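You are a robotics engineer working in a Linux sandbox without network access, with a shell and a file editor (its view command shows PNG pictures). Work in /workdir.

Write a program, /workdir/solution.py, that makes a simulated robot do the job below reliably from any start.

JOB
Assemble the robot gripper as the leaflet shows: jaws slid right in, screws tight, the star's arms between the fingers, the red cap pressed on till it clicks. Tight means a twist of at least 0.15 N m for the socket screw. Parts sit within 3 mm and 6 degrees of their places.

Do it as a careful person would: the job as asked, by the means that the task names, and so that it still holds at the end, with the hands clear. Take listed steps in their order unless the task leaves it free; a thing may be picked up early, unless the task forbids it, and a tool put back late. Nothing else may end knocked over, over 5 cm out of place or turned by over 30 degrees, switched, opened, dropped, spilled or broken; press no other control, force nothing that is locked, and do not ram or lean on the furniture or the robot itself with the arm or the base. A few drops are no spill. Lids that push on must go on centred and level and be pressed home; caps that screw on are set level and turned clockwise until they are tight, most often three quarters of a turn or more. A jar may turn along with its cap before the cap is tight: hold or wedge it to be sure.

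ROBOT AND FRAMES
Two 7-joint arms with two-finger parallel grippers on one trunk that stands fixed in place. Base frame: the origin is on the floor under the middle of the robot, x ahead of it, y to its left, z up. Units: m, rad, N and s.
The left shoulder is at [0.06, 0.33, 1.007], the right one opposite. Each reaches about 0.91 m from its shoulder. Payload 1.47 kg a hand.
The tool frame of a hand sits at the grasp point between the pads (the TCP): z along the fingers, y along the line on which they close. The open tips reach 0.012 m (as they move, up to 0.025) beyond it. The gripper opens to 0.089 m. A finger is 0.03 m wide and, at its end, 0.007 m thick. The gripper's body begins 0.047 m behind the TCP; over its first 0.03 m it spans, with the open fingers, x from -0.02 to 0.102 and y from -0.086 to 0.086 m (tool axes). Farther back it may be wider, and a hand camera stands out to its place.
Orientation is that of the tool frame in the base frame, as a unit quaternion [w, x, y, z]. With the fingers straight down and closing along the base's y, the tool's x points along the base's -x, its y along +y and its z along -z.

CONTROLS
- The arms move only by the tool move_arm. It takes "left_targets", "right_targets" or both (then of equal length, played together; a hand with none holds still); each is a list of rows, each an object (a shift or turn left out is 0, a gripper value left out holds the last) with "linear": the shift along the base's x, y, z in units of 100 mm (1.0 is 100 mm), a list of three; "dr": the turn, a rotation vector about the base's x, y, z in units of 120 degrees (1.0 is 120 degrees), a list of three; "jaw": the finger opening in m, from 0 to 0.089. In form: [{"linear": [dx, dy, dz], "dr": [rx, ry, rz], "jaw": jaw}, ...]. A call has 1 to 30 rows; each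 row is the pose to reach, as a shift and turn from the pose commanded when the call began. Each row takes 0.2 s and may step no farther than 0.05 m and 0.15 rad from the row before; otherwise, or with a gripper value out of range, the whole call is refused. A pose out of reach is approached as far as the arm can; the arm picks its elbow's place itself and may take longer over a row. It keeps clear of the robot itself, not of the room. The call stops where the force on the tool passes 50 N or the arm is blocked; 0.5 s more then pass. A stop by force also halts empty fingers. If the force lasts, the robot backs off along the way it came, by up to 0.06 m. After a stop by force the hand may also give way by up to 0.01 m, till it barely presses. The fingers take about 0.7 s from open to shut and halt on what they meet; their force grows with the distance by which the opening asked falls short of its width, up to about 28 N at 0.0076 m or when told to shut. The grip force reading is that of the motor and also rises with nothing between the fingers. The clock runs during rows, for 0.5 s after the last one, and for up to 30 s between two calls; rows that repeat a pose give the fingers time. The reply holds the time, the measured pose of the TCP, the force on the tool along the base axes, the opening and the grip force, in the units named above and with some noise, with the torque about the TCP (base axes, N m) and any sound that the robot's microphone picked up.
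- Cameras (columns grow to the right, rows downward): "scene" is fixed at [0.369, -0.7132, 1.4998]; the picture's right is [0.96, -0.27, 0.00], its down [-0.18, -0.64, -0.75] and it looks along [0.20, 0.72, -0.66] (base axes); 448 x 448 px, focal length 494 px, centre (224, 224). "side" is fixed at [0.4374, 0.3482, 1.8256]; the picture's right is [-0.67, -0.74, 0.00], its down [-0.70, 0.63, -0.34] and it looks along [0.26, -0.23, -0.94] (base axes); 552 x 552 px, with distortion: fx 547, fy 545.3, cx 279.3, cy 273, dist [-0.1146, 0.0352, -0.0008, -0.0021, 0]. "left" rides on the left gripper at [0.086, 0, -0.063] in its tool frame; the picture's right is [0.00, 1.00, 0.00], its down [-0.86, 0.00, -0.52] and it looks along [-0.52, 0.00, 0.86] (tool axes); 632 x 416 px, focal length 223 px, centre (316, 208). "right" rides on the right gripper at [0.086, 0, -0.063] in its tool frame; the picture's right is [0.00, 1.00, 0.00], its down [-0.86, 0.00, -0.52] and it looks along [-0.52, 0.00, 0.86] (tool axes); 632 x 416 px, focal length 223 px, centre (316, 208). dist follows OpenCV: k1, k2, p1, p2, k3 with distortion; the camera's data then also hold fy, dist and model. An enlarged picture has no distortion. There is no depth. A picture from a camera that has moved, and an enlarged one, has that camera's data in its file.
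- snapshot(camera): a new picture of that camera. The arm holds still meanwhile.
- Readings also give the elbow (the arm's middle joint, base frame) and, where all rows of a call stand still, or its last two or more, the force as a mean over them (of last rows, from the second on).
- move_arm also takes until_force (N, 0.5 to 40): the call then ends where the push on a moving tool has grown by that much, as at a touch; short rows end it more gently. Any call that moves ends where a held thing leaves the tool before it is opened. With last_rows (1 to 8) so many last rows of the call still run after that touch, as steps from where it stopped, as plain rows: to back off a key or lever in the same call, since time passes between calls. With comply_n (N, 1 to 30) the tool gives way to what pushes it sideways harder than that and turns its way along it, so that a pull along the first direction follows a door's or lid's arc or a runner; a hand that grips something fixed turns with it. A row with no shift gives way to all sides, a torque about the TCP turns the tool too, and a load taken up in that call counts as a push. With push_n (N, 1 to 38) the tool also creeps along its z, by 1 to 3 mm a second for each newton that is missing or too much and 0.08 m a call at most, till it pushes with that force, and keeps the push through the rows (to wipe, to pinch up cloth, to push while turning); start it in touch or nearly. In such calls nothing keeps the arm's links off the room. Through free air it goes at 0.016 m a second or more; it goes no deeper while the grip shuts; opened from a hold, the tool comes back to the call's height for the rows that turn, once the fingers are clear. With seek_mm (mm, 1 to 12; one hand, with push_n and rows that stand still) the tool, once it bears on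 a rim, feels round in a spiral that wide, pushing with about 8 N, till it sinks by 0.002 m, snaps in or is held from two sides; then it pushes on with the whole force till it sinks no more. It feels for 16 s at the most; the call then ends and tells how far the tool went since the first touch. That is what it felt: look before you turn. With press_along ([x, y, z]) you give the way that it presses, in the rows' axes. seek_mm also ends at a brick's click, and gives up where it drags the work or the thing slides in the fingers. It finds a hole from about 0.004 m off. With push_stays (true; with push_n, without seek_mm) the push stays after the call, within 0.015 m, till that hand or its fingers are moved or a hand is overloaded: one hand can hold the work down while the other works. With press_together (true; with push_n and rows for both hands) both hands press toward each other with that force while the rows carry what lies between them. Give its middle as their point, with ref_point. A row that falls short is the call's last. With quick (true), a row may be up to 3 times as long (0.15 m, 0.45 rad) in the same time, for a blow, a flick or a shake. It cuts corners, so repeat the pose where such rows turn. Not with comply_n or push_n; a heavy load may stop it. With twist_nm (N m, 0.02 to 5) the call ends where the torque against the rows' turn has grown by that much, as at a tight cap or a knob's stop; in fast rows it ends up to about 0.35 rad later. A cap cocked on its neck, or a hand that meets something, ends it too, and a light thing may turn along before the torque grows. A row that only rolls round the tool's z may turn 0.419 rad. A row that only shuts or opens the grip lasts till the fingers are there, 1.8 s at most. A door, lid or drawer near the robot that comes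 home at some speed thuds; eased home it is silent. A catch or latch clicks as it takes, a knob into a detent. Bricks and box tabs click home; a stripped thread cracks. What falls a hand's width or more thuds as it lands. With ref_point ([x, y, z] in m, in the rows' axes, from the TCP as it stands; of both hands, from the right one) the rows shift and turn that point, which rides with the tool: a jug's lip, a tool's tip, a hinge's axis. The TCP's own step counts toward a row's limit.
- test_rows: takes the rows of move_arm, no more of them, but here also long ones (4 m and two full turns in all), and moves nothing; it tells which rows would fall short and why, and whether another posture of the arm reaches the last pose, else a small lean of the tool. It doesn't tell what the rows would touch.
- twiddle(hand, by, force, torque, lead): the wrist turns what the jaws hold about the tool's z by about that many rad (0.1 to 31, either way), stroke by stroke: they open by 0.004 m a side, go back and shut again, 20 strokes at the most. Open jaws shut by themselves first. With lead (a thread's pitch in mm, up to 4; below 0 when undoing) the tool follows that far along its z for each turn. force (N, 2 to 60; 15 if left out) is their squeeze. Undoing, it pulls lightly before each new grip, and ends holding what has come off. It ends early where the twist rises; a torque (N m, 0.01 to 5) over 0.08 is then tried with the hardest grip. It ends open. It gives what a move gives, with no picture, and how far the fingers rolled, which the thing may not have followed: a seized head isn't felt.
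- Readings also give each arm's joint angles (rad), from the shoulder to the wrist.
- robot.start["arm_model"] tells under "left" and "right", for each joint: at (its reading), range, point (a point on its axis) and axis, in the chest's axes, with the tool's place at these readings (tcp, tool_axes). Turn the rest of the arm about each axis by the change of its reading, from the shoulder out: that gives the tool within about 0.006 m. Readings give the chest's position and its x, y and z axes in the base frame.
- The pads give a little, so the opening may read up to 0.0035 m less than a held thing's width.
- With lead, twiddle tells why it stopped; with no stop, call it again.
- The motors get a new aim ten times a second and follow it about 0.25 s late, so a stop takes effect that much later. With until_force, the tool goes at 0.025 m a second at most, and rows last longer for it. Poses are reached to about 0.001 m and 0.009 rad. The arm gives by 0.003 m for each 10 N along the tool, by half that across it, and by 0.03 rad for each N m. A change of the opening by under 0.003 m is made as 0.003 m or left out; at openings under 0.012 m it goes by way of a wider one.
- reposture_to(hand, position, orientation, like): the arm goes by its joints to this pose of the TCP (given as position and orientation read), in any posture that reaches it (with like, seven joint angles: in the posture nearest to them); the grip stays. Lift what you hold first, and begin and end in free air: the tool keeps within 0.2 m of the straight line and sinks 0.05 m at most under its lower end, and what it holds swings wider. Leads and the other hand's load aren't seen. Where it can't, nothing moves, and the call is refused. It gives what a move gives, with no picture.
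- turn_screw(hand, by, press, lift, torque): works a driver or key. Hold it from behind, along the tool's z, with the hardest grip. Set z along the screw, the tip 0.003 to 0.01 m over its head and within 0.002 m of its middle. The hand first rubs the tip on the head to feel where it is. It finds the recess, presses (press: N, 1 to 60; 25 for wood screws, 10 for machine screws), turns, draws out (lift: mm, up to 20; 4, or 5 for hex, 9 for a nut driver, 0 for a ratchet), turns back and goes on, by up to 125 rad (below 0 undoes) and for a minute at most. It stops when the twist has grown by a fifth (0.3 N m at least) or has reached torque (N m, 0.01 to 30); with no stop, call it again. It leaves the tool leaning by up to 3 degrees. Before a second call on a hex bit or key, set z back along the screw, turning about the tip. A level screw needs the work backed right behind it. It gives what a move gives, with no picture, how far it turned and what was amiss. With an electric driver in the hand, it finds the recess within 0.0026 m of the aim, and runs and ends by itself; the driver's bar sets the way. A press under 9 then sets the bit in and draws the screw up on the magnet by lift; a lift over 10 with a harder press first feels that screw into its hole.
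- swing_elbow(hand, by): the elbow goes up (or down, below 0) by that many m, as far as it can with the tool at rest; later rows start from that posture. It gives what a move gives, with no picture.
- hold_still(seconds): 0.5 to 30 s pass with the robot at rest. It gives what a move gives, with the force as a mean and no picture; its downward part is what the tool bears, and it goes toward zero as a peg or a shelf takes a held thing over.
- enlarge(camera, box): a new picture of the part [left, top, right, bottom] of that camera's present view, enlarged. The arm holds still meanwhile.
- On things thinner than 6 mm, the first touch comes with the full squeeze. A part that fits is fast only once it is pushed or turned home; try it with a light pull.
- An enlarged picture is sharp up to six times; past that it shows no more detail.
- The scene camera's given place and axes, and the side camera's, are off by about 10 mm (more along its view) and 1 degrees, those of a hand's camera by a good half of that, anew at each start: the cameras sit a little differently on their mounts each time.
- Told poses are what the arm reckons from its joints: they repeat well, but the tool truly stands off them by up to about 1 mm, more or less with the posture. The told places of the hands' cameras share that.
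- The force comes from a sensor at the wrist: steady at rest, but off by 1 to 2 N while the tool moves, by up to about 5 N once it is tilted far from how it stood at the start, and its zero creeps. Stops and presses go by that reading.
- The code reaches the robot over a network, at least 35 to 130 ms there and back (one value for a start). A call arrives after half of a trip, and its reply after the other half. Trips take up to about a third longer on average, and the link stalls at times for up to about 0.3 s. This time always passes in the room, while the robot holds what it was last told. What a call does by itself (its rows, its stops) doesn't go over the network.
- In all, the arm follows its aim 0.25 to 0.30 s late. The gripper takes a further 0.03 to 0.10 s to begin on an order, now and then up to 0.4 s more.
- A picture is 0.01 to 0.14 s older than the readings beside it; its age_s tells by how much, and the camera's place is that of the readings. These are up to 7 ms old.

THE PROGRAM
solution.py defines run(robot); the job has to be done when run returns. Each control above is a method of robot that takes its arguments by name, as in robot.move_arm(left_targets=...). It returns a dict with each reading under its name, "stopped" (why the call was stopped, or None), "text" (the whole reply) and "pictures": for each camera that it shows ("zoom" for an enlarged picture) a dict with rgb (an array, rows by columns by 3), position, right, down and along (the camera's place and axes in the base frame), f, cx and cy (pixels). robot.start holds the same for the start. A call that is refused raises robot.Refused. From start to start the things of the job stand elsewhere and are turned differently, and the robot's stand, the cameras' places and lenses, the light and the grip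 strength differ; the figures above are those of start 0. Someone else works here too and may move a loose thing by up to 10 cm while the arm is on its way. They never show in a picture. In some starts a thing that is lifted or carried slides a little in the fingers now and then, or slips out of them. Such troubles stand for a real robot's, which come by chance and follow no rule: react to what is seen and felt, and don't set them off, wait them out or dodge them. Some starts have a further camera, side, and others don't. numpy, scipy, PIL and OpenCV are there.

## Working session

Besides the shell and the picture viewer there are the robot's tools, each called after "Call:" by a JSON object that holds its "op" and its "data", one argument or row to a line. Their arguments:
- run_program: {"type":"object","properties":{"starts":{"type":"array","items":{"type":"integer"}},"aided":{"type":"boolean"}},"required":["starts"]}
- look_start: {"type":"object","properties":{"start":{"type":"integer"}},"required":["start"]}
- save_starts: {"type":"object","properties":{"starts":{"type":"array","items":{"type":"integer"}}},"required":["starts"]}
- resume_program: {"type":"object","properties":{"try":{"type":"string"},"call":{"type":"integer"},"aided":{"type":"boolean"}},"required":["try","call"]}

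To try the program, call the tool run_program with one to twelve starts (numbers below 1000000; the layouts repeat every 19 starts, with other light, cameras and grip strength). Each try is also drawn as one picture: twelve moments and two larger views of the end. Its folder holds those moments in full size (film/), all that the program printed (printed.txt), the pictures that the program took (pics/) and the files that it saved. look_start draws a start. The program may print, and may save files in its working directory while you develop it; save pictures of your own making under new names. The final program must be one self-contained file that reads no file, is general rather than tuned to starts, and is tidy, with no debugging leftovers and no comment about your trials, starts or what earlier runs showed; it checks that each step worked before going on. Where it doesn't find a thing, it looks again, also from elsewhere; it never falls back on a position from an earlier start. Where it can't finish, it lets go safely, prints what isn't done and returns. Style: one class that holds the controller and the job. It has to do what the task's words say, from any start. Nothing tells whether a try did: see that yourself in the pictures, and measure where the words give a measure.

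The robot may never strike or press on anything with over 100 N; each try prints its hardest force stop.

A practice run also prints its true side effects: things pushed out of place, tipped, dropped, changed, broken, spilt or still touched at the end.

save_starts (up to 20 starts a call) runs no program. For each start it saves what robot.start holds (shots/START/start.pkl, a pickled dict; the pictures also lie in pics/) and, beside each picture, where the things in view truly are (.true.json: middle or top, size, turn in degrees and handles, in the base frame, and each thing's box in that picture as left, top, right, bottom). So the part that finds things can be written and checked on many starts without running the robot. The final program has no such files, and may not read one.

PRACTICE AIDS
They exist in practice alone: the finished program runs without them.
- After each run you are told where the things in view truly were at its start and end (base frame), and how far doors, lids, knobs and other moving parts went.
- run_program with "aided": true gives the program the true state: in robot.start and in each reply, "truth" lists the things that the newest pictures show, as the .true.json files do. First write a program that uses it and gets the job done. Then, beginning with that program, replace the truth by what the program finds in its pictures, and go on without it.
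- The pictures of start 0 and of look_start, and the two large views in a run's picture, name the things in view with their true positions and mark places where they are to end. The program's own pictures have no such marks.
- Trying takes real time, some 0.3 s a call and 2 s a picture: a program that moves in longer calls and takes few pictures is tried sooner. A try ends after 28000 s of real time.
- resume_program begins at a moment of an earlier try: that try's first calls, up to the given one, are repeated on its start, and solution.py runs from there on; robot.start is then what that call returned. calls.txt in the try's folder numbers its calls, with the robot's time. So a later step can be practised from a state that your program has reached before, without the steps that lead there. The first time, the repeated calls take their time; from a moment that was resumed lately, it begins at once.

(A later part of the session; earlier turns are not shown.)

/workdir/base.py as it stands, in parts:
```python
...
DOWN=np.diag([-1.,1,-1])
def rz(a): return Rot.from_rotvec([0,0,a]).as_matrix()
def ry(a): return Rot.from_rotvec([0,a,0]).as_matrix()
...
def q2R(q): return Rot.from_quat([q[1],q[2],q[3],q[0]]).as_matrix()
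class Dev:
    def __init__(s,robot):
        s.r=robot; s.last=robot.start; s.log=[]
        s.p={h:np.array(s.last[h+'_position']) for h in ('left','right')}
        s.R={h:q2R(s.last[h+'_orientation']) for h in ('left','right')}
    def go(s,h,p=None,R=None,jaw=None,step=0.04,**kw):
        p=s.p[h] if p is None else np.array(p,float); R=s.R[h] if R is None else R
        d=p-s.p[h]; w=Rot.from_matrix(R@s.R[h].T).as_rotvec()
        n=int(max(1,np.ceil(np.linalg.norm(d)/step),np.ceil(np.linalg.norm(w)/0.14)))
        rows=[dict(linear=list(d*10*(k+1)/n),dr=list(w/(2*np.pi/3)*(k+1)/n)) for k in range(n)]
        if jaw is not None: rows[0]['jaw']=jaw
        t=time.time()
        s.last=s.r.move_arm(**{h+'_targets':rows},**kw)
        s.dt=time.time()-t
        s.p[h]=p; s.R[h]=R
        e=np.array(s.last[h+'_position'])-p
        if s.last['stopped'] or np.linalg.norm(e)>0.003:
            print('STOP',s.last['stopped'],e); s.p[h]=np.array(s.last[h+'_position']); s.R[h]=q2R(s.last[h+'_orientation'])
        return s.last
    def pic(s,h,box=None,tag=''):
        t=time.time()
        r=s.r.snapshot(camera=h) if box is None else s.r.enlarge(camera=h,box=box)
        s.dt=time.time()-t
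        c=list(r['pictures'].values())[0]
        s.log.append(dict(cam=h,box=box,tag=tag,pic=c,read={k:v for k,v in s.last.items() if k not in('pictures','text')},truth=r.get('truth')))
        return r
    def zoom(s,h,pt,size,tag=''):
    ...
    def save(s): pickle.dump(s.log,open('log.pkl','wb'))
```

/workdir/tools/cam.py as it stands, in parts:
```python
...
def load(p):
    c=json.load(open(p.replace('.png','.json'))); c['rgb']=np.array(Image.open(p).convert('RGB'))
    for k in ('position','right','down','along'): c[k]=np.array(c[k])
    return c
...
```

View /workdir/v/a.png

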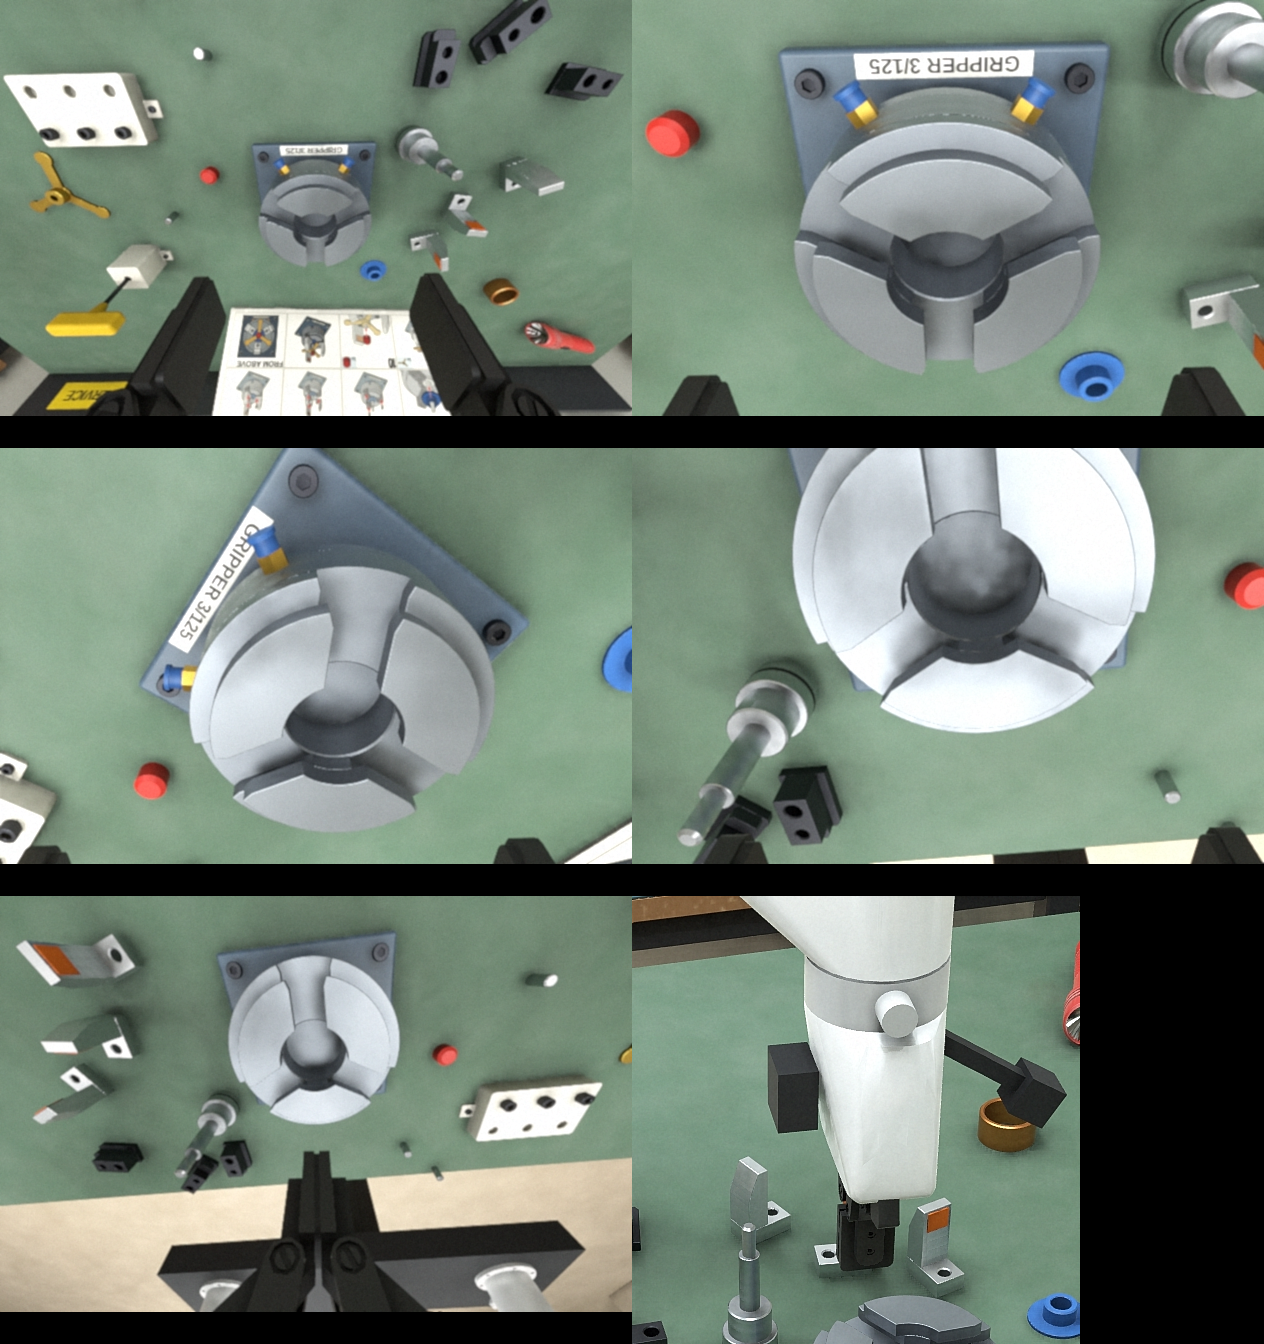

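```bash
cd /workdir; python3 - <<'EOF'
s=open('base.py').read()
s=s.replace("class Dev:","""SH={'left':np.array([0.06,0.33,1.007]),'right':np.array([0.06,-0.33,1.007])}
def split(R):
    z=R[:,2]; ax=np.cross([0,0,-1],z); n=np.linalg.norm(ax)
    t=ax/n*np.arctan2(n,-z[2]) if n>1e-9 else np.zeros(3)
    Y=Rot.from_rotvec(-t).as_matrix()@R@DOWN
    return t,np.arctan2(Y[1,0],Y[0,0])
def join(t,y): return Rot.from_rotvec(t).as_matrix()@rz(y)@DOWN
def unwrap(h,p,y):
    az=np.arctan2(*(p-SH[h])[1::-1])+(-0.35 if h=='left' else 0.15)
    return az+(y-az)%(2*np.pi)
class Dev:""")
a=s.index("        d=p-s.p[h]; w="); b=s.index("        if jaw is not None")
s=s[:a]+"""        d=p-s.p[h]; t0,y0=split(s.R[h]); t1,y1=split(R); y0=unwrap(h,s.p[h],y0); y1=unwrap(h,p,y1)
        n=int(max(1,np.ceil(np.linalg.norm(d)/step),np.ceil((abs(y1-y0)+np.linalg.norm(t1-t0))/0.145)))
        if n+hold>30:
            s.go(h,s.p[h]+d/2,join((t0+t1)/2,(y0+y1)/2),jaw,step,hold=0); return s.go(h,p,R,jaw,step,hold,**kw)
        rows=[dict(linear=list(d*10*a),dr=list(Rot.from_matrix(join(t0+(t1-t0)*a,y0+(y1-y0)*a)@s.R[h].T).as_rotvec()/(2*np.pi/3))) for a in list((np.arange(n)+1)/n)+[1]*hold]
"""+s[b:]
s=s.replace("step=0.04,**kw","step=0.045,hold=2,**kw")
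s+='''    def view(s,h,pt,dist,yaw,pitch,size,tag=''):
        "camera looks at pt; pitch = extra tilt of the tool about its y"
        R=rz(yaw)@ry(-pitch)@DOWN
        p=np.array(pt)-R@(np.array([0.086,0,-0.063])+dist*np.array([-0.5163,0,0.8564]))
        s.go(h,p,R); s.zoom(h,pt,size,tag)
'''
open('base.py','w').write(s)
EOF
cat base.py > solution.py; cat >> solution.py <<'EOF'
def run(robot):
    d=Dev(robot); L='left'; Rr='right'; pi=np.pi
    H=np.array([0.65,0.05,0.80])
    d.go(L,[0.40,0.40,1.05],rz(2)@DOWN)
    # settling test
    d.go(Rr,[0.55,-0.1,1.0],rz(-1)@DOWN,hold=0)
    for k in range(7):
        c=d.pic(Rr)['pictures'][Rr]; print(c['position'],c['along'],c['right'])
        if k>3: robot.hold_still(seconds=0.5)
    for yaw in (0,-0.8,-1.6,-2.4,-3.2,-4.0,-4.8):
        d.go(Rr,[0.65,0.05,0.93],rz(yaw)@DOWN); d.zoom(Rr,H,0.19,'H')
        print(yaw,d.last['right_position'],d.last['right_joint angles'],split(q2R(d.last['right_orientation'])))
        if yaw in (0,-1.6,-3.2,-4.8): d.pic(Rr,None,'wide')
    for yaw,pitch in ((0,0.4),(-1.05,0.5),(-4.7,0.45),(-2.6,-0.3)):
        d.view(Rr,H,0.27,yaw,pitch,0.18,'H')
        d.zoom(Rr,H+[0,0,0.01],0.09,'H')
    K=np.array([0.77,-0.22,0.82]); B=np.array([0.55,-0.195,0.76]); S=[0.657,-0.287,0.747]; C=[0.64,-0.08,0.747]; P=[0.686,-0.154,0.751]
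    for p,yaw in (([0.62,-0.15,0.88],-1.5),([0.64,-0.2,0.88],-0.3),([0.58,-0.2,0.86],-3.14),([0.62,-0.25,0.88],-4.7)):
        d.go(Rr,[*d.p[Rr][:2],0.98],hold=0); d.go(Rr,[*p[:2],0.98],rz(yaw)@DOWN,hold=0); d.go(Rr,p)
        d.pic(Rr,None,'wide')
        d.zoom(Rr,B,0.13,'B'); d.zoom(Rr,[0.565,-0.195,0.765],0.04,'screw'); d.zoom(Rr,S,0.13,'S'); d.zoom(Rr,C,0.05,'C'); d.zoom(Rr,P,0.04,'P')
        if yaw!=-3.14: d.zoom(Rr,K,0.2,'K')
    d.go(Rr,[0.62,-0.25,1.0],hold=0)
    for yaw in (-4.7,-3.1,-1.5,-0.3):
        d.go(Rr,[0.72,-0.2,0.98],rz(yaw)@DOWN); d.zoom(Rr,K,0.2,'K'); d.pic(Rr,None,'wide')
    d.go(Rr,[0.4,-0.35,1.05],rz(-2)@DOWN)
    things=dict(J=[0.505,0.173,0.755],J2=[0.485,0.232,0.755],F=[0.678,0.248,0.771],F2=[0.631,0.308,0.771],Pi=[0.586,0.166,0.796],Co=[0.808,0.148,0.748],Sl=[0.858,0.381,0.752])
    for p,yaw,names in (([0.55,0.25,0.90],1.6,'J J2 F F2 Pi'),([0.55,0.25,0.90],3.1,'J J2 F2 Pi'),([0.58,0.25,0.90],4.7,'J J2 F F2 Pi'),([0.52,0.22,0.90],0.2,'J J2 F F2 Pi'),([0.72,0.25,0.90],0.2,'Co Sl F'),([0.75,0.3,0.90],1.8,'Sl F F2'),([0.75,0.22,0.90],4.7,'Co F')):
        d.go(L,p,rz(yaw)@DOWN); d.pic(L,None,'wide')
        for n in names.split(): d.zoom(L,things[n],dict(J=0.065,F=0.085,P=0.13,C=0.06,S=0.06)[n[0]],n)
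    for yaw in (4.8,3.2,1.6,0):
        d.go(L,[0.65,0.05,0.93],rz(yaw)@DOWN); d.zoom(L,H,0.19,'H'); d.pic(L,None,'wide')
    d.save()
EOF
```

```text
(no output)
```

Call:
{"op": "run_program", "data": {
  "starts": [0],
  "aided": true
}}

```text
start 0: the program ran to its end; ended at 143 s after 151 calls; force stops 0; side effects: none; picture: runs/005_start0/film.png
truly, at the start (base frame, m): bronze guide sleeve middle [0.858, 0.381, 0.752], turned 159.0 degrees; piston middle [0.586, 0.166, 0.796], turned 48.0 degrees; blue chip cover middle [0.808, 0.148, 0.748], turned -140.0 degrees; black base jaw middle [0.505, 0.173, 0.755], turned -1.0 degrees; dowel pin middle [0.686, -0.154, 0.751], turned 35.0 degrees; aluminium finger middle [0.678, 0.248, 0.771], turned -7.0 degrees; black base jaw middle [0.485, 0.232, 0.755], turned 133.0 degrees; dowel pin middle [0.443, -0.107, 0.751], turned 35.0 degrees; aluminium finger middle [0.739, 0.216, 0.771], turned 106.0 degrees; black base jaw middle [0.527, 0.331, 0.755], turned -100.0 degrees; dowel pin middle [0.496, -0.056, 0.751], turned 56.0 degrees; aluminium finger middle [0.631, 0.308, 0.771], turned -158.0 degrees; brass pusher star middle [0.657, -0.287, 0.747], turned 142.0 degrees; socket screw middle [0.565, -0.155, 0.758], turned -90.0 degrees; socket screw middle [0.565, -0.195, 0.758], turned -90.0 degrees; socket screw middle [0.565, -0.235, 0.758], turned -90.0 degrees
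truly, at the end (base frame, m): bronze guide sleeve middle [0.858, 0.381, 0.752], turned 159.0 degrees; piston middle [0.586, 0.166, 0.796], turned 48.0 degrees; blue chip cover middle [0.808, 0.148, 0.748], turned -140.0 degrees; black base jaw middle [0.505, 0.173, 0.755], turned -1.0 degrees; dowel pin middle [0.686, -0.154, 0.751], turned 35.0 degrees; aluminium finger middle [0.678, 0.248, 0.771], turned -7.0 degrees; black base jaw middle [0.485, 0.232, 0.755], turned 133.0 degrees; dowel pin middle [0.443, -0.107, 0.751], turned 35.0 degrees; aluminium finger middle [0.739, 0.216, 0.771], turned 106.0 degrees; black base jaw middle [0.527, 0.331, 0.755], turned -100.0 degrees; dowel pin middle [0.496, -0.056, 0.751], turned 56.0 degrees; aluminium finger middle [0.631, 0.308, 0.771], turned -158.0 degrees; brass pusher star middle [0.657, -0.287, 0.747], turned 142.0 degrees; socket screw middle [0.565, -0.155, 0.758], turned -90.0 degrees; socket screw middle [0.565, -0.195, 0.758], turned -90.0 degrees; socket screw middle [0.565, -0.235, 0.758], turned -90.0 degrees
[ 0.5045 -0.0274  1.063 ] [ 0.2768 -0.4391 -0.8548] [ 0.8432  0.5376 -0.0031]
[ 0.5041 -0.0273  1.0633] [ 0.2783 -0.4381 -0.8548] [ 0.8427  0.5385 -0.0017]
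[ 0.5041 -0.027   1.0634] [ 0.2786 -0.4381 -0.8547] [ 0.8422  0.5391 -0.0018]
[ 0.5039 -0.027   1.0632] [ 0.2786 -0.4381 -0.8547] [ 0.842   0.5395 -0.0021]
[ 0.5038 -0.027   1.0632] [ 0.2788 -0.438  -0.8547] [ 0.8419  0.5397 -0.0019]
[ 0.5037 -0.027   1.0633] [ 0.2787 -0.4379 -0.8548] [ 0.8418  0.5398 -0.0022]
[ 0.5037 -0.027   1.0632] [ 0.2787 -0.4379 -0.8548] [ 0.8417  0.5399 -0.0022]
0 [0.6502, 0.0498, 0.9299] [0.616, 1.075, -0.173, 0.504, 0.154, 1.566, -2.608] (array([0.004, 0.   , 0.   ]), np.float64(0.0))
-0.8 [0.6499, 0.0497, 0.9295] [0.63, 1.096, -0.239, 0.471, 0.211, 1.587, -1.82] (array([0., 0., 0.]), np.float64(-0.7974331842950054))
-1.6 [0.6498, 0.05, 0.9296] [0.658, 1.091, -0.339, 0.492, 0.3, 1.581, -1.044] (array([0., 0., 0.]), np.float64(-1.5962546405161016))
-2.4 [0.65, 0.05, 0.9292] [0.677, 1.117, -0.456, 0.459, 0.407, 1.606, -0.262] (array([0., 0., 0.]), np.float64(-2.398774718599795))
-3.2 [0.6499, 0.0506, 0.9298] [0.66, 1.173, -0.515, 0.354, 0.473, 1.656, 0.545] (array([0., 0., 0.]), np.float64(3.0856072813761655))
-4.0 [0.6503, 0.0502, 0.9299] [0.663, 1.178, -0.553, 0.347, 0.511, 1.662, 1.337] (array([ 0.0018, -0.0008,  0.    ]), np.float64(2.285855252392389))
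-4.8 [0.6502, 0.0502, 0.9296] [0.693, 1.141, -0.567, 0.431, 0.513, 1.628, 2.121] (array([ 0.0028, -0.0001,  0.    ]), np.float64(1.487334547362419))
STOP None [-0.0108 -0.0238  0.0036]
```

```bash
cd /workdir; cat runs/005_start0/printed.txt
```

```text
[ 0.5045 -0.0274  1.063 ] [ 0.2768 -0.4391 -0.8548] [ 0.8432  0.5376 -0.0031]
[ 0.5041 -0.0273  1.0633] [ 0.2783 -0.4381 -0.8548] [ 0.8427  0.5385 -0.0017]
[ 0.5041 -0.027   1.0634] [ 0.2786 -0.4381 -0.8547] [ 0.8422  0.5391 -0.0018]
[ 0.5039 -0.027   1.0632] [ 0.2786 -0.4381 -0.8547] [ 0.842   0.5395 -0.0021]
[ 0.5038 -0.027   1.0632] [ 0.2788 -0.438  -0.8547] [ 0.8419  0.5397 -0.0019]
[ 0.5037 -0.027   1.0633] [ 0.2787 -0.4379 -0.8548] [ 0.8418  0.5398 -0.0022]
[ 0.5037 -0.027   1.0632] [ 0.2787 -0.4379 -0.8548] [ 0.8417  0.5399 -0.0022]
0 [0.6502, 0.0498, 0.9299] [0.616, 1.075, -0.173, 0.504, 0.154, 1.566, -2.608] (array([0.004, 0.   , 0.   ]), np.float64(0.0))
-0.8 [0.6499, 0.0497, 0.9295] [0.63, 1.096, -0.239, 0.471, 0.211, 1.587, -1.82] (array([0., 0., 0.]), np.float64(-0.7974331842950054))
-1.6 [0.6498, 0.05, 0.9296] [0.658, 1.091, -0.339, 0.492, 0.3, 1.581, -1.044] (array([0., 0., 0.]), np.float64(-1.5962546405161016))
-2.4 [0.65, 0.05, 0.9292] [0.677, 1.117, -0.456, 0.459, 0.407, 1.606, -0.262] (array([0., 0., 0.]), np.float64(-2.398774718599795))
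-3.2 [0.6499, 0.0506, 0.9298] [0.66, 1.173, -0.515, 0.354, 0.473, 1.656, 0.545] (array([0., 0., 0.]), np.float64(3.0856072813761655))
-4.0 [0.6503, 0.0502, 0.9299] [0.663, 1.178, -0.553, 0.347, 0.511, 1.662, 1.337] (array([ 0.0018, -0.0008,  0.    ]), np.float64(2.285855252392389))
-4.8 [0.6502, 0.0502, 0.9296] [0.693, 1.141, -0.567, 0.431, 0.513, 1.628, 2.121] (array([ 0.0028, -0.0001,  0.    ]), np.float64(1.487334547362419))
STOP None [-0.0108 -0.0238  0.0036]
```

```bash
cd /workdir; cat > tools/show.py <<'EOF'
import sys, pickle, numpy as np, cv2
from PIL import Image
def sheet(ims,out,cols=3,scale=1.0,labels=None):
    ims=[cv2.resize(np.ascontiguousarray(i),None,fx=scale,fy=scale,interpolation=cv2.INTER_AREA if scale<1 else cv2.INTER_CUBIC) for i in ims]
    h=max(i.shape[0] for i in ims); w=max(i.shape[1] for i in ims); rows=(len(ims)+cols-1)//cols
    M=np.zeros((h*rows,w*cols,3),np.uint8)
    for k,i in enumerate(ims):
        if labels: cv2.putText(i,str(labels[k]),(3,14),0,0.5,(255,255,0),1)
        M[(k//cols)*h:(k//cols)*h+i.shape[0],(k%cols)*w:(k%cols)*w+i.shape[1]]=i
    Image.fromarray(M).save(out)
def gamma(im,g=0.6): return (255*(im/255.)**g).astype(np.uint8)
EOF
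python3 - <<'EOF'
import sys; sys.path.insert(0,'tools')
from show import *
L=pickle.load(open('runs/005_start0/log.pkl','rb'))
idx=[i for i,e in enumerate(L) if e['tag']=='H'][7:15]
idx=[idx[k] for k in (0,1,2,3,4,5)]
sheet([L[i]['pic']['rgb'] for i in idx],'v/a.png',2,1,idx)
idx=[i for i,e in enumerate(L) if e['tag'] in('J','J2')]
sheet([gamma(L[i]['pic']['rgb'][:,108:524]) for i in idx],'v/b.png',4,0.9,idx)
print([(i,e['tag']) for i,e in enumerate(L)])
EOF
```

```text
[(0, ''), (1, ''), (2, ''), (3, ''), (4, ''), (5, ''), (6, ''), (7, 'H'), (8, 'wide'), (9, 'H'), (10, 'H'), (11, 'wide'), (12, 'H'), (13, 'H'), (14, 'wide'), (15, 'H'), (16, 'H'), (17, 'wide'), (18, 'H'), (19, 'H'), (20, 'H'), (21, 'H'), (22, 'H'), (23, 'H'), (24, 'H'), (25, 'H'), (26, 'wide'), (27, 'B'), (28, 'screw'), (29, 'S'), (30, 'C'), (31, 'P'), (32, 'K'), (33, 'wide'), (34, 'B'), (35, 'screw'), (36, 'S'), (37, 'C'), (38, 'P'), (39, 'K'), (40, 'wide'), (41, 'B'), (42, 'screw'), (43, 'S'), (44, 'C'), (45, 'P'), (46, 'wide'), (47, 'B'), (48, 'screw'), (49, 'S'), (50, 'C'), (51, 'P'), (52, 'K'), (53, 'K'), (54, 'wide'), (55, 'K'), (56, 'wide'), (57, 'K'), (58, 'wide'), (59, 'K'), (60, 'wide'), (61, 'wide'), (62, 'J'), (63, 'J2'), (64, 'F'), (65, 'F2'), (66, 'Pi'), (67, 'wide'), (68, 'J'), (69, 'J2'), (70, 'F2'), (71, 'Pi'), (72, 'wide'), (73, 'J'), (74, 'J2'), (75, 'F'), (76, 'F2'), (77, 'Pi'), (78, 'wide'), (79, 'J'), (80, 'J2'), (81, 'F'), (82, 'F2'), (83, 'Pi'), (84, 'wide'), (85, 'Co'), (86, 'Sl'), (87, 'F'), (88, 'wide'), (89, 'Sl'), (90, 'F'), (91, 'F2'), (92, 'wide'), (93, 'Co'), (94, 'F'), (95, 'H'), (96, 'wide'), (97, 'H'), (98, 'wide'), (99, 'H'), (100, 'wide'), (101, 'H'), (102, 'wide')]
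```

View /workdir/v/a.png

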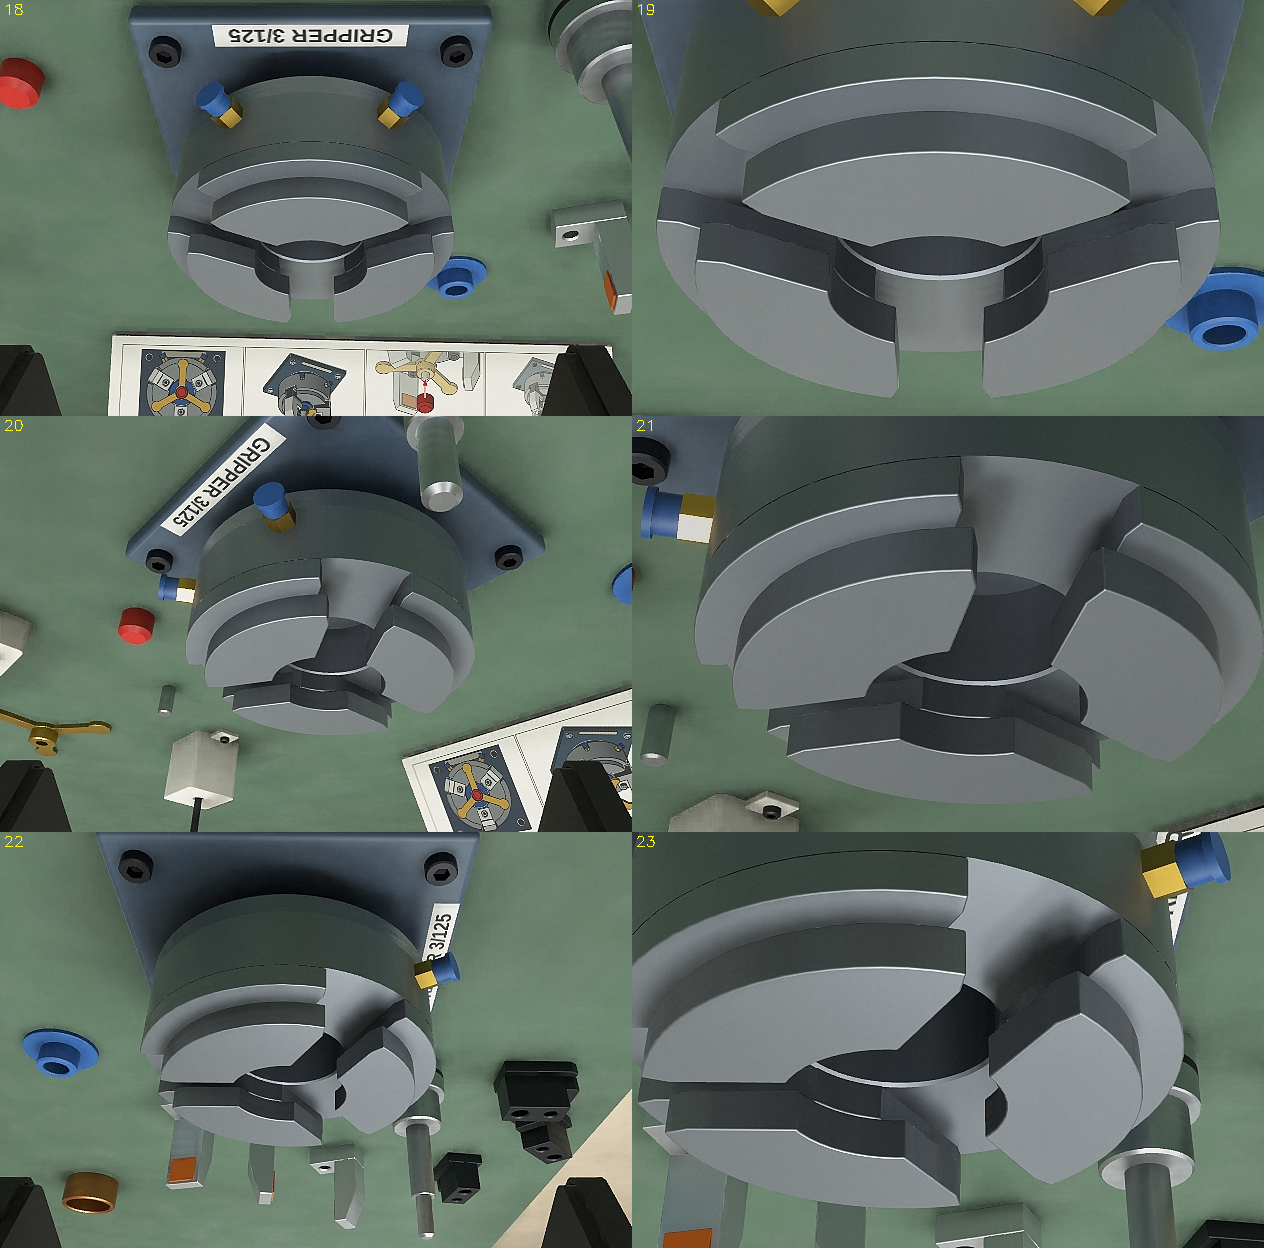

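View /workdir/v/b.png

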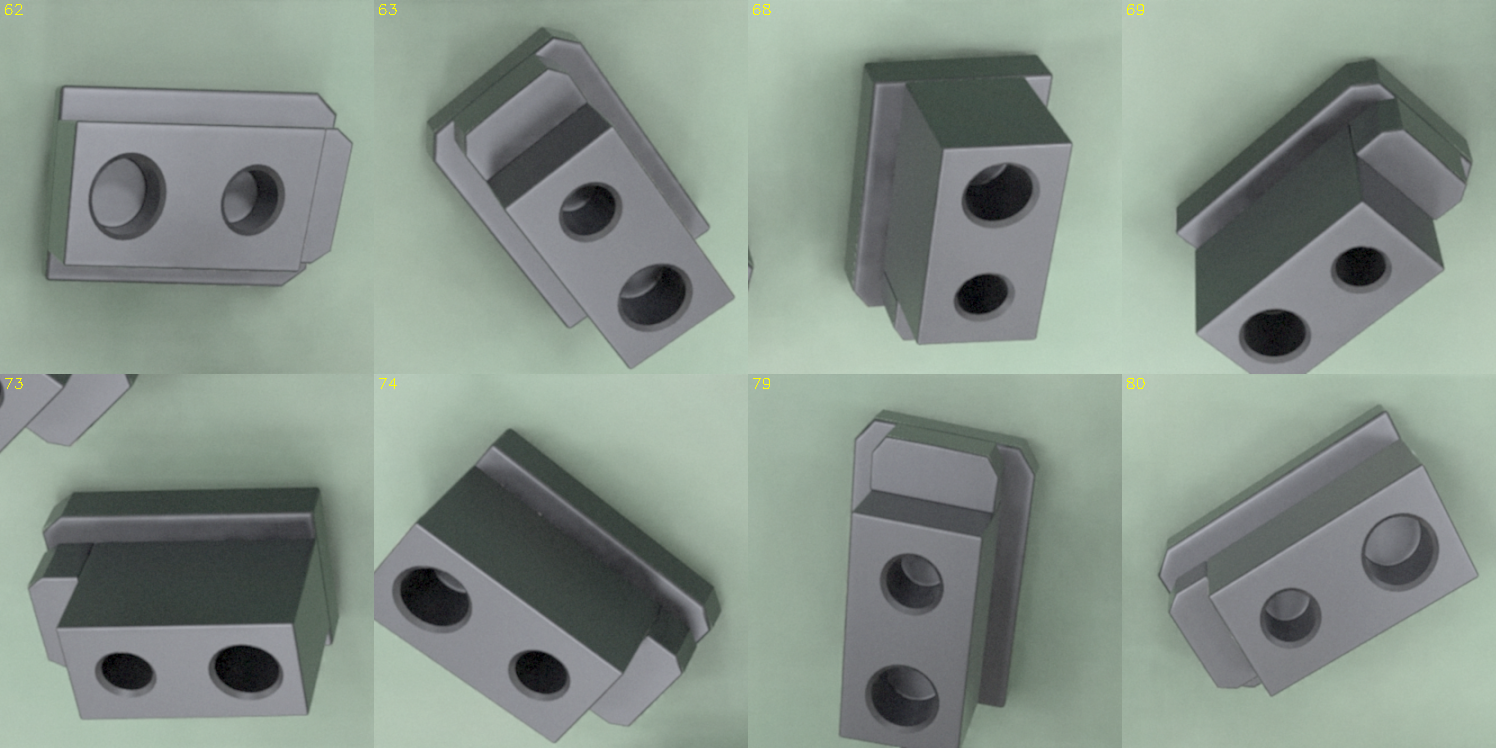

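```bash
cd /workdir; python3 - <<'EOF'
import sys; sys.path.insert(0,'tools')
from show import *
L=pickle.load(open('runs/005_start0/log.pkl','rb'))
idx=[64,65,70,75,81,87,90,94,66,71,77,83,85,93,86,89,28,35,30,37,31,45,36,50,32,39,55,57,34,41]
sheet([gamma(L[i]['pic']['rgb'][:,108:524],0.8) for i in idx],'v/b.png',6,0.72,idx)
EOF
```

```text
(no output)
```

View /workdir/v/b.png

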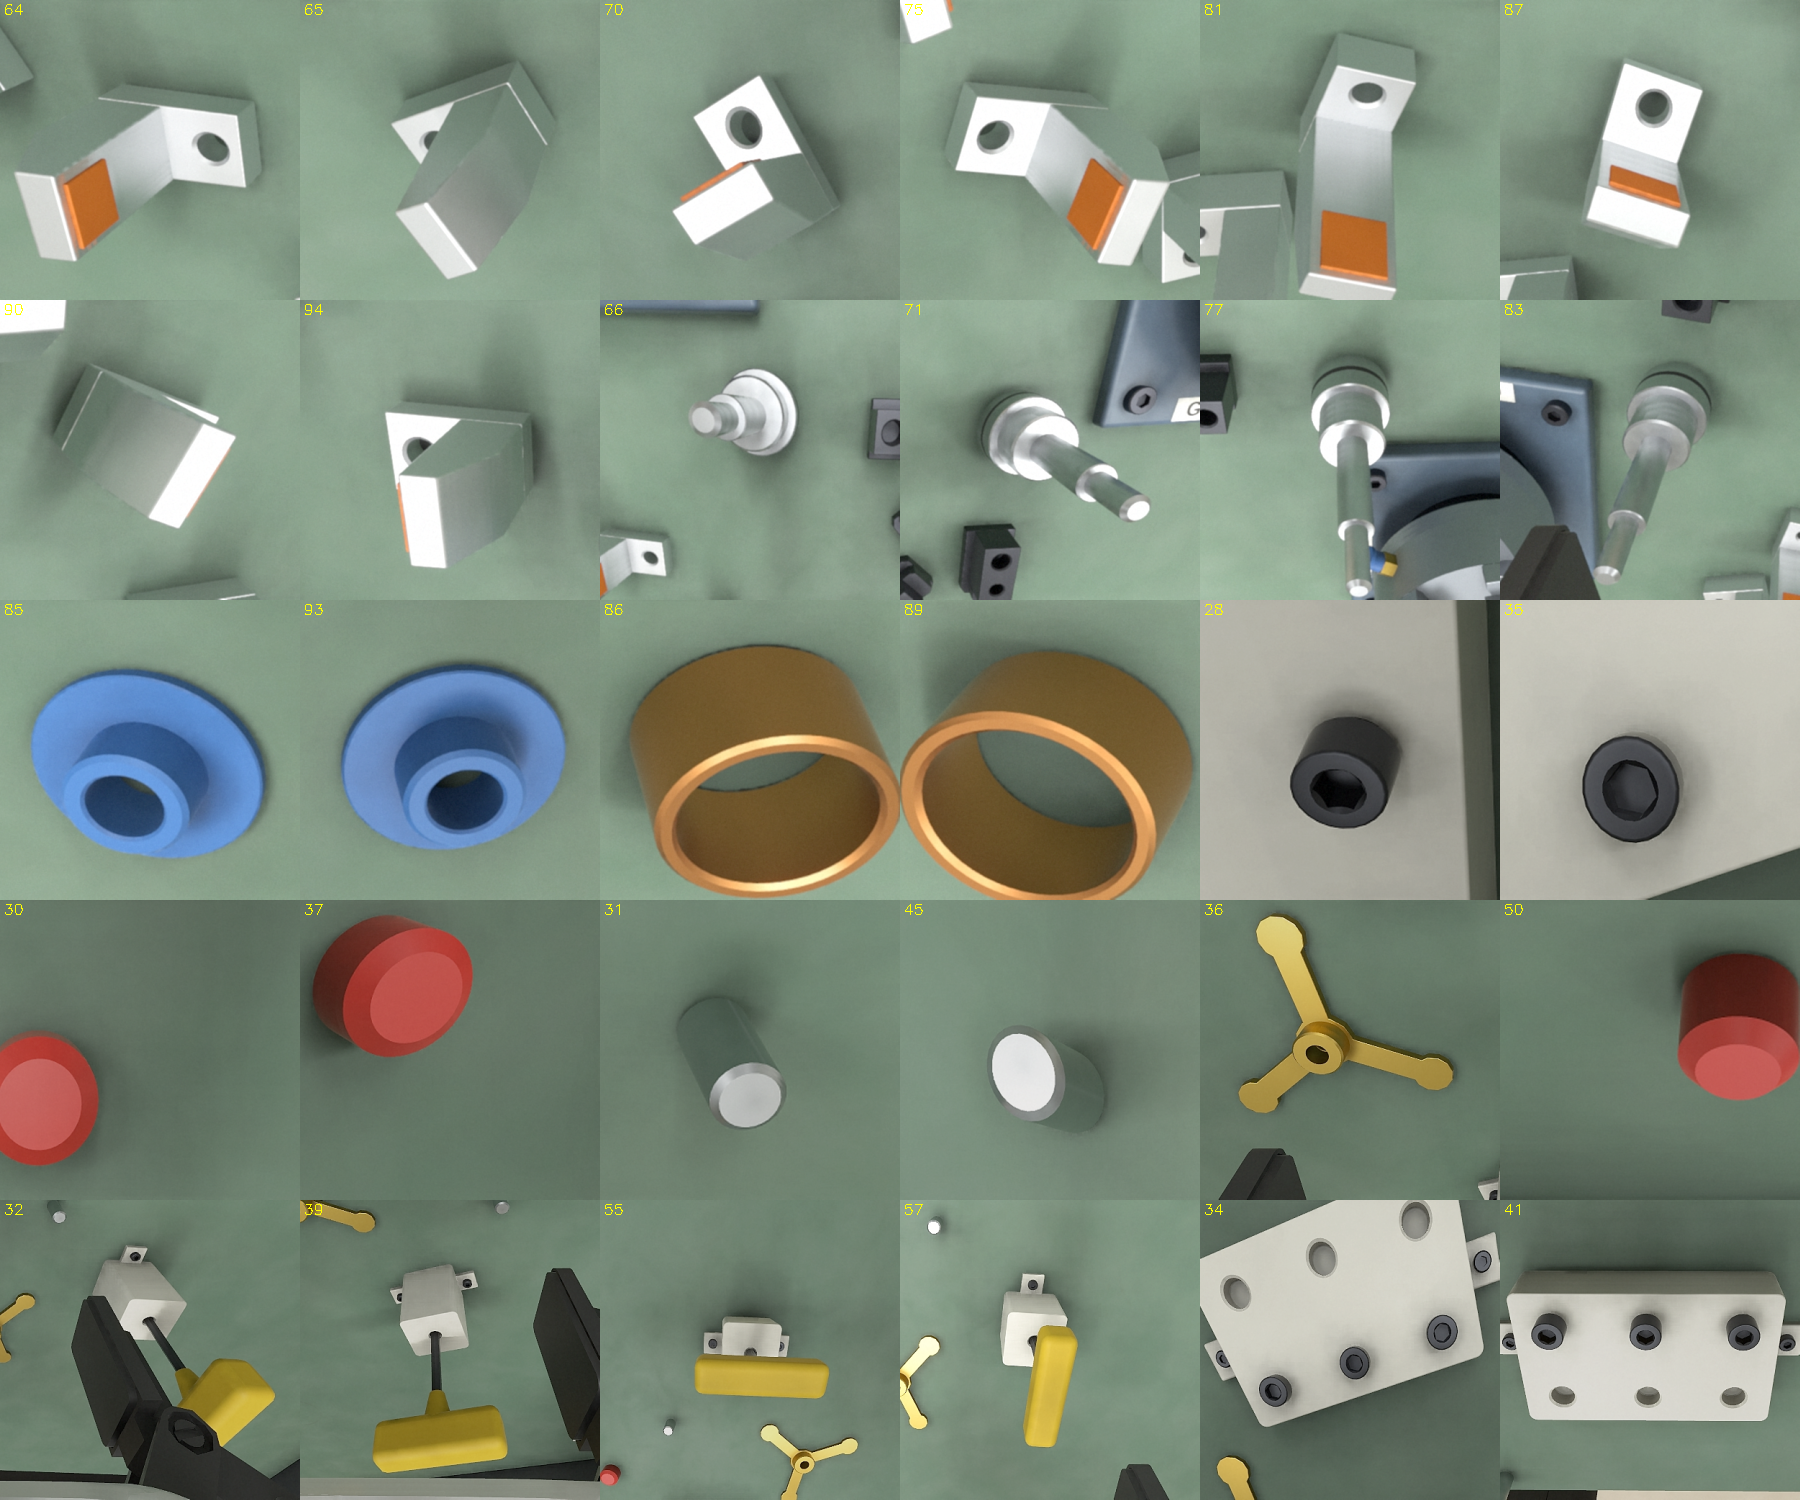

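```bash
cd /workdir; cat > tools/ba.py <<'EOF'
import sys; sys.path.insert(0,'tools')
import pickle, numpy as np, cv2, itertools
from scipy.spatial.transform import Rotation as Rot
from scipy.optimize import least_squares
np.set_printoptions(precision=4,suppress=True,linewidth=200)
def camT(c):
    T=np.eye(4); M=np.array([c['right'],c['down'],c['along']]).T; u,_,v=np.linalg.svd(M); T[:3,:3]=u@v; T[:3,3]=c['position']; return T
def se3(x):
    T=np.eye(4); T[:3,:3]=Rot.from_rotvec(x[3:6]).as_matrix(); T[:3,3]=x[:3]; return T
def ba(L,hand,tags=('H','wide','B','K')):
    E=[e['pic'] for e in L if e['cam']==hand and e['tag'] in tags]
    sift=cv2.SIFT_create(contrastThreshold=0.02); F=[]
    for c in E:
        k,d=sift.detectAndCompute(cv2.cvtColor(c['rgb'],cv2.COLOR_RGB2GRAY),None)
        F.append((np.array([[(q.pt[0]-0.25+0.5-c['cx'])/c['f'],(q.pt[1]-0.25+0.5-c['cy'])/c['f'],1] for q in k]),d))
    Ts=np.array([camT(c) for c in E]); I=[];J=[];A=[];B=[]
    bf=cv2.BFMatcher()
    for i,j in itertools.combinations(range(len(E)),2):
        if np.linalg.norm(Ts[i][:3,3]-Ts[j][:3,3])<0.03: continue
        for m,n in bf.knnMatch(F[i][1],F[j][1],k=2):
            if m.distance<0.7*n.distance: I.append(i);J.append(j);A.append(F[i][0][m.queryIdx]);B.append(F[j][0][m.trainIdx])
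    I,J,A,B=map(np.array,(I,J,A,B))
    def geo(x):
        T=Ts@se3(x); s=np.array([1+x[6],1+x[6],1]) if len(x)>6 else 1
        a=np.einsum('nij,nj->ni',T[I,:3,:3],A*s); b=np.einsum('nij,nj->ni',T[J,:3,:3],B*s)
        n=np.cross(a,b); d=T[J,:3,3]-T[I,:3,3]; t=np.einsum('ni,ni->n',np.cross(d,b),n)/(n*n).sum(1)
        return (d*n).sum(1)/np.linalg.norm(n,axis=1), T[I,:3,3]+a*t[:,None]
    r,P=geo(np.zeros(6)); ok=(abs(r)<0.02)&(P[:,2]>0.7)&(P[:,2]<1.0)
    out=None
    for n in (7,6):
        x=np.zeros(n)
        for fs in (0.003,0.001,0.0003): x=least_squares(lambda x:geo(x)[0][ok],x,loss='cauchy',f_scale=fs).x
        r,P=geo(x); print(hand,ok.sum(),x,np.median(abs(r[ok])))
    return x,P[ok&(abs(r)<0.0006)]
if __name__=='__main__':
    L=pickle.load(open(sys.argv[1],'rb')); cal={}
    for h in ('right','left'):
        cal[h],P=ba(L,h); print(np.histogram(P[P[:,0]<0.62,2],bins=np.arange(0.735,0.765,0.001))[0])
        Q=P[P[:,0]>0.85]
        if len(Q)>10:
            s=least_squares(lambda k:Q[:,0]-k[0]-k[1]*(Q[:,2]-0.74)-k[2]*Q[:,1],[0.87,0.5,0],loss='cauchy',f_scale=0.002); print('leaflet',s.x,len(Q))
    pickle.dump(cal,open('cal0.pkl','wb'))
EOF
python3 tools/ba.py runs/005_start0/log.pkl
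```

```text
right 1953 [ 0.0038 -0.0009 -0.0054 -0.0013 -0.007   0.0008  0.    ] 0.0005958835218770915
right 1953 [ 0.0038 -0.0009 -0.0054 -0.0013 -0.007   0.0008] 0.0005958083608445677
[ 1  0  0  0  3  2  4  8 13 14 19  3  1  2  1  4 34 89 29  3  1  1  4  2  7 16 10 13  3  9]
leaflet [0.9061 0.5746 0.0466] 260
left 715 [ 0.0006  0.0007 -0.0062 -0.0048 -0.0037  0.0134  0.0017] 0.0009403018187190015
left 715 [ 0.0006 -0.0003 -0.0053 -0.0053 -0.0039  0.0135] 0.0009347254922731886
[0 0 0 0 0 0 0 0 0 0 0 0 0 0 0 0 2 1 3 1 3 3 1 7 2 0 0 1 0 0]
leaflet [0.8993 0.5809 0.0469] 177
```

```bash
cd /workdir; cat > tools/tri.py <<'EOF'
from ba import *
L=pickle.load(open('runs/005_start0/log.pkl','rb')); cal=pickle.load(open('cal0.pkl','rb'))
def ray(i,u,v):
    c=L[i]['pic']; T=camT(c)@se3(cal[L[i]['cam']]); d=T[:3,:3]@[(u-c['cx'])/c['f'],(v-c['cy'])/c['f'],1]; return T[:3,3],d/np.linalg.norm(d)
def tri(*obs):
    A=np.zeros((3,3)); b=np.zeros(3)
    for o in obs:
        p,d=ray(*o); M=np.eye(3)-np.outer(d,d); A+=M; b+=M@p
    X=np.linalg.solve(A,b); return X
def onz(i,u,v,z):
    p,d=ray(i,u,v); return p+d*(z-p[2])/d[2]
EOF
python3 - <<'EOF'
import sys; sys.path.insert(0,'tools')
from tri import *
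H=np.array([0.65,0.05,0.74])
def pr(n,X,a=0,O=H):
    X=Rot.from_rotvec([0,0,-np.radians(a)]).apply(X-O); print(n,np.round(X*1000,1),'r',round(1000*np.hypot(*X[:2]),1))
pr('top outer',tri((19,1129-632,200),(21,976-632,570-416)),120)
pr('top outer base',tri((19,1125-632,157),(21,974-632,527-416)),120)
pr('ledge',tri((19,1155-632,133),(21,961-632,493-416)),120)
pr('floor',tri((19,1152-632,100),(21,961-632,456-416)),120)
pr('top inner',tri((19,1002-632,245),(21,950-632,650-416)),120)
pr('bolt',tri((18,165,54),(22,441,871-832)))
pr('plate',tri((18,130,12),(20,130,553-416)))
pr('fitting',tri((18,211,97),(22,451,968-832)))
def s(i,k,u,v,sc=0.72,cols=6):
    w=round(416*sc); return (i,(u-(k%cols)*w)/sc+108,(v-(k//cols)*w)/sc)
J=np.array([0.505,0.173,0.74])
j=lambda i,k,u,v: s(i,k,u,v,0.9,4)
pr('jaw big hole',tri(j(62,0,127,196),j(68,2,1000,193),j(73,4,246,668),j(79,6,902,696)),-1,J)
pr('jaw small hole',tri(j(62,0,253,199),j(68,2,984,296),j(73,4,125,673),j(79,6,911,583)),-1,J)
pr('jaw top corner',tri(j(62,0,78,123),j(68,2,1071,142),j(73,4,307,714)),-1,J)
pr('jaw top front corner',tri(j(62,0,326,128),j(79,6,981,536),j(73,4,81,718)),-1,J)
pr('jaw flange corner',tri(j(62,0,64,87),j(68,2,1051,75)),-1,J)
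pr('jaw nose',tri(j(73,4,41,578),j(79,6,873,454)),-1,J)
F=np.array([0.678,0.248,0.74])
pr('f hole',tri(s(64,0,212,147),s(75,3,994,135),s(81,4,1367,94),s(87,5,1653,107)),-7,F)
pr('f foot corner',tri(s(64,0,238,115),s(81,4,1336,66),s(87,5,1623,61)),-7,F)
pr('f root',tri(s(64,0,162,108),s(81,4,1316,117),s(87,5,1604,140)),-7,F)
pr('f top',tri(s(64,0,55,175),s(87,5,1599,189)),-7,F)
pr('f top back',tri(s(64,0,17,172),s(87,5,1587,221)),-7,F)
pr('f pad',tri(s(64,0,105,159),s(81,4,1322,211),s(87,5,1612,165)),-7,F)
pr('f pad',tri(s(64,0,66,182),s(81,4,1321,266),s(87,5,1610,181)),-7,F)
P=np.array([0.586,0.166,0.74])
pr('p top',tri(s(66,8,703,418),s(71,9,1135,509),s(77,10,1359,590)),0,P)
pr('p shoulder',tri(s(71,9,1097,485),s(77,10,1356,526),s(83,11,1625,523)),0,P)
pr('p 2',tri(s(71,9,1046,450),s(77,10,1353,442),s(83,11,1656,444)),0,P)
pr('p 1',tri(s(71,9,1028,438),s(77,10,1351,410),s(83,11,1666,413)),0,P)
print('cap',tri(s(30,18,39,1104),s(37,19,416,997),s(50,23,1738,1071)))
print('pin',tri(s(31,20,749,1099),s(45,21,1024,1073)))
print('holder hole',tri(s(32,24,149,1320),s(39,25,435,1335)))
print('neck',tri(s(32,24,184,1372),s(39,25,436,1393)))
print('screw',tri(s(28,16,1338,790),s(35,17,1630,790)))
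EOF
```

```text
top outer [45.   2.6 84. ] r 45.1
top outer base [45.2  3.3 74.3] r 45.4
ledge [53.6  7.6 73.8] r 54.1
floor [53.9  7.8 65.7] r 54.5
top inner [15.8  1.3 84.2] r 15.9
bolt [-50.5 -61.2  16.2] r 79.3
plate [-62.5 -74.9   6.2] r 97.6
fitting [-55.3 -38.1  46.9] r 67.2
jaw big hole [13.3  0.1 40.7] r 13.3
jaw small hole [-6.2 -0.1 41.4] r 6.2
jaw top corner [22.5 -9.4 41.7] r 24.4
jaw top front corner [-14.3  -1.3  45.6] r 14.4
jaw flange corner [ 22.  -14.3  18. ] r 26.3
jaw nose [-23.7  -5.6  19. ] r 24.4
f hole [-11.7  -0.1  22.7] r 11.7
f foot corner [-21.3 -12.4  24.2] r 24.6
f root [  0.8 -11.5  24. ] r 11.6
f top [  2.2 -11.6  70.5] r 11.8
f top back [ 10.  -12.1  71.9] r 15.7
f pad [-0.3 -9.1 55.1] r 9.1
f pad [-0.1 -9.3 70.3] r 9.3
p top [  0.4  -0.4 120.6] r 0.6
p shoulder [ 0.   0.  97.2] r 0.0
p 2 [-0.1 -0.2 52.4] r 0.3
p 1 [-0.6 -0.9 29.7] r 1.1
cap [ 0.6241 -0.085   0.7558]
pin [ 0.6863 -0.1543  0.7621]
holder hole [ 0.7668 -0.226   0.7884]
neck [ 0.7676 -0.2269  0.8313]
screw [ 0.5651 -0.1957  0.7711]
```

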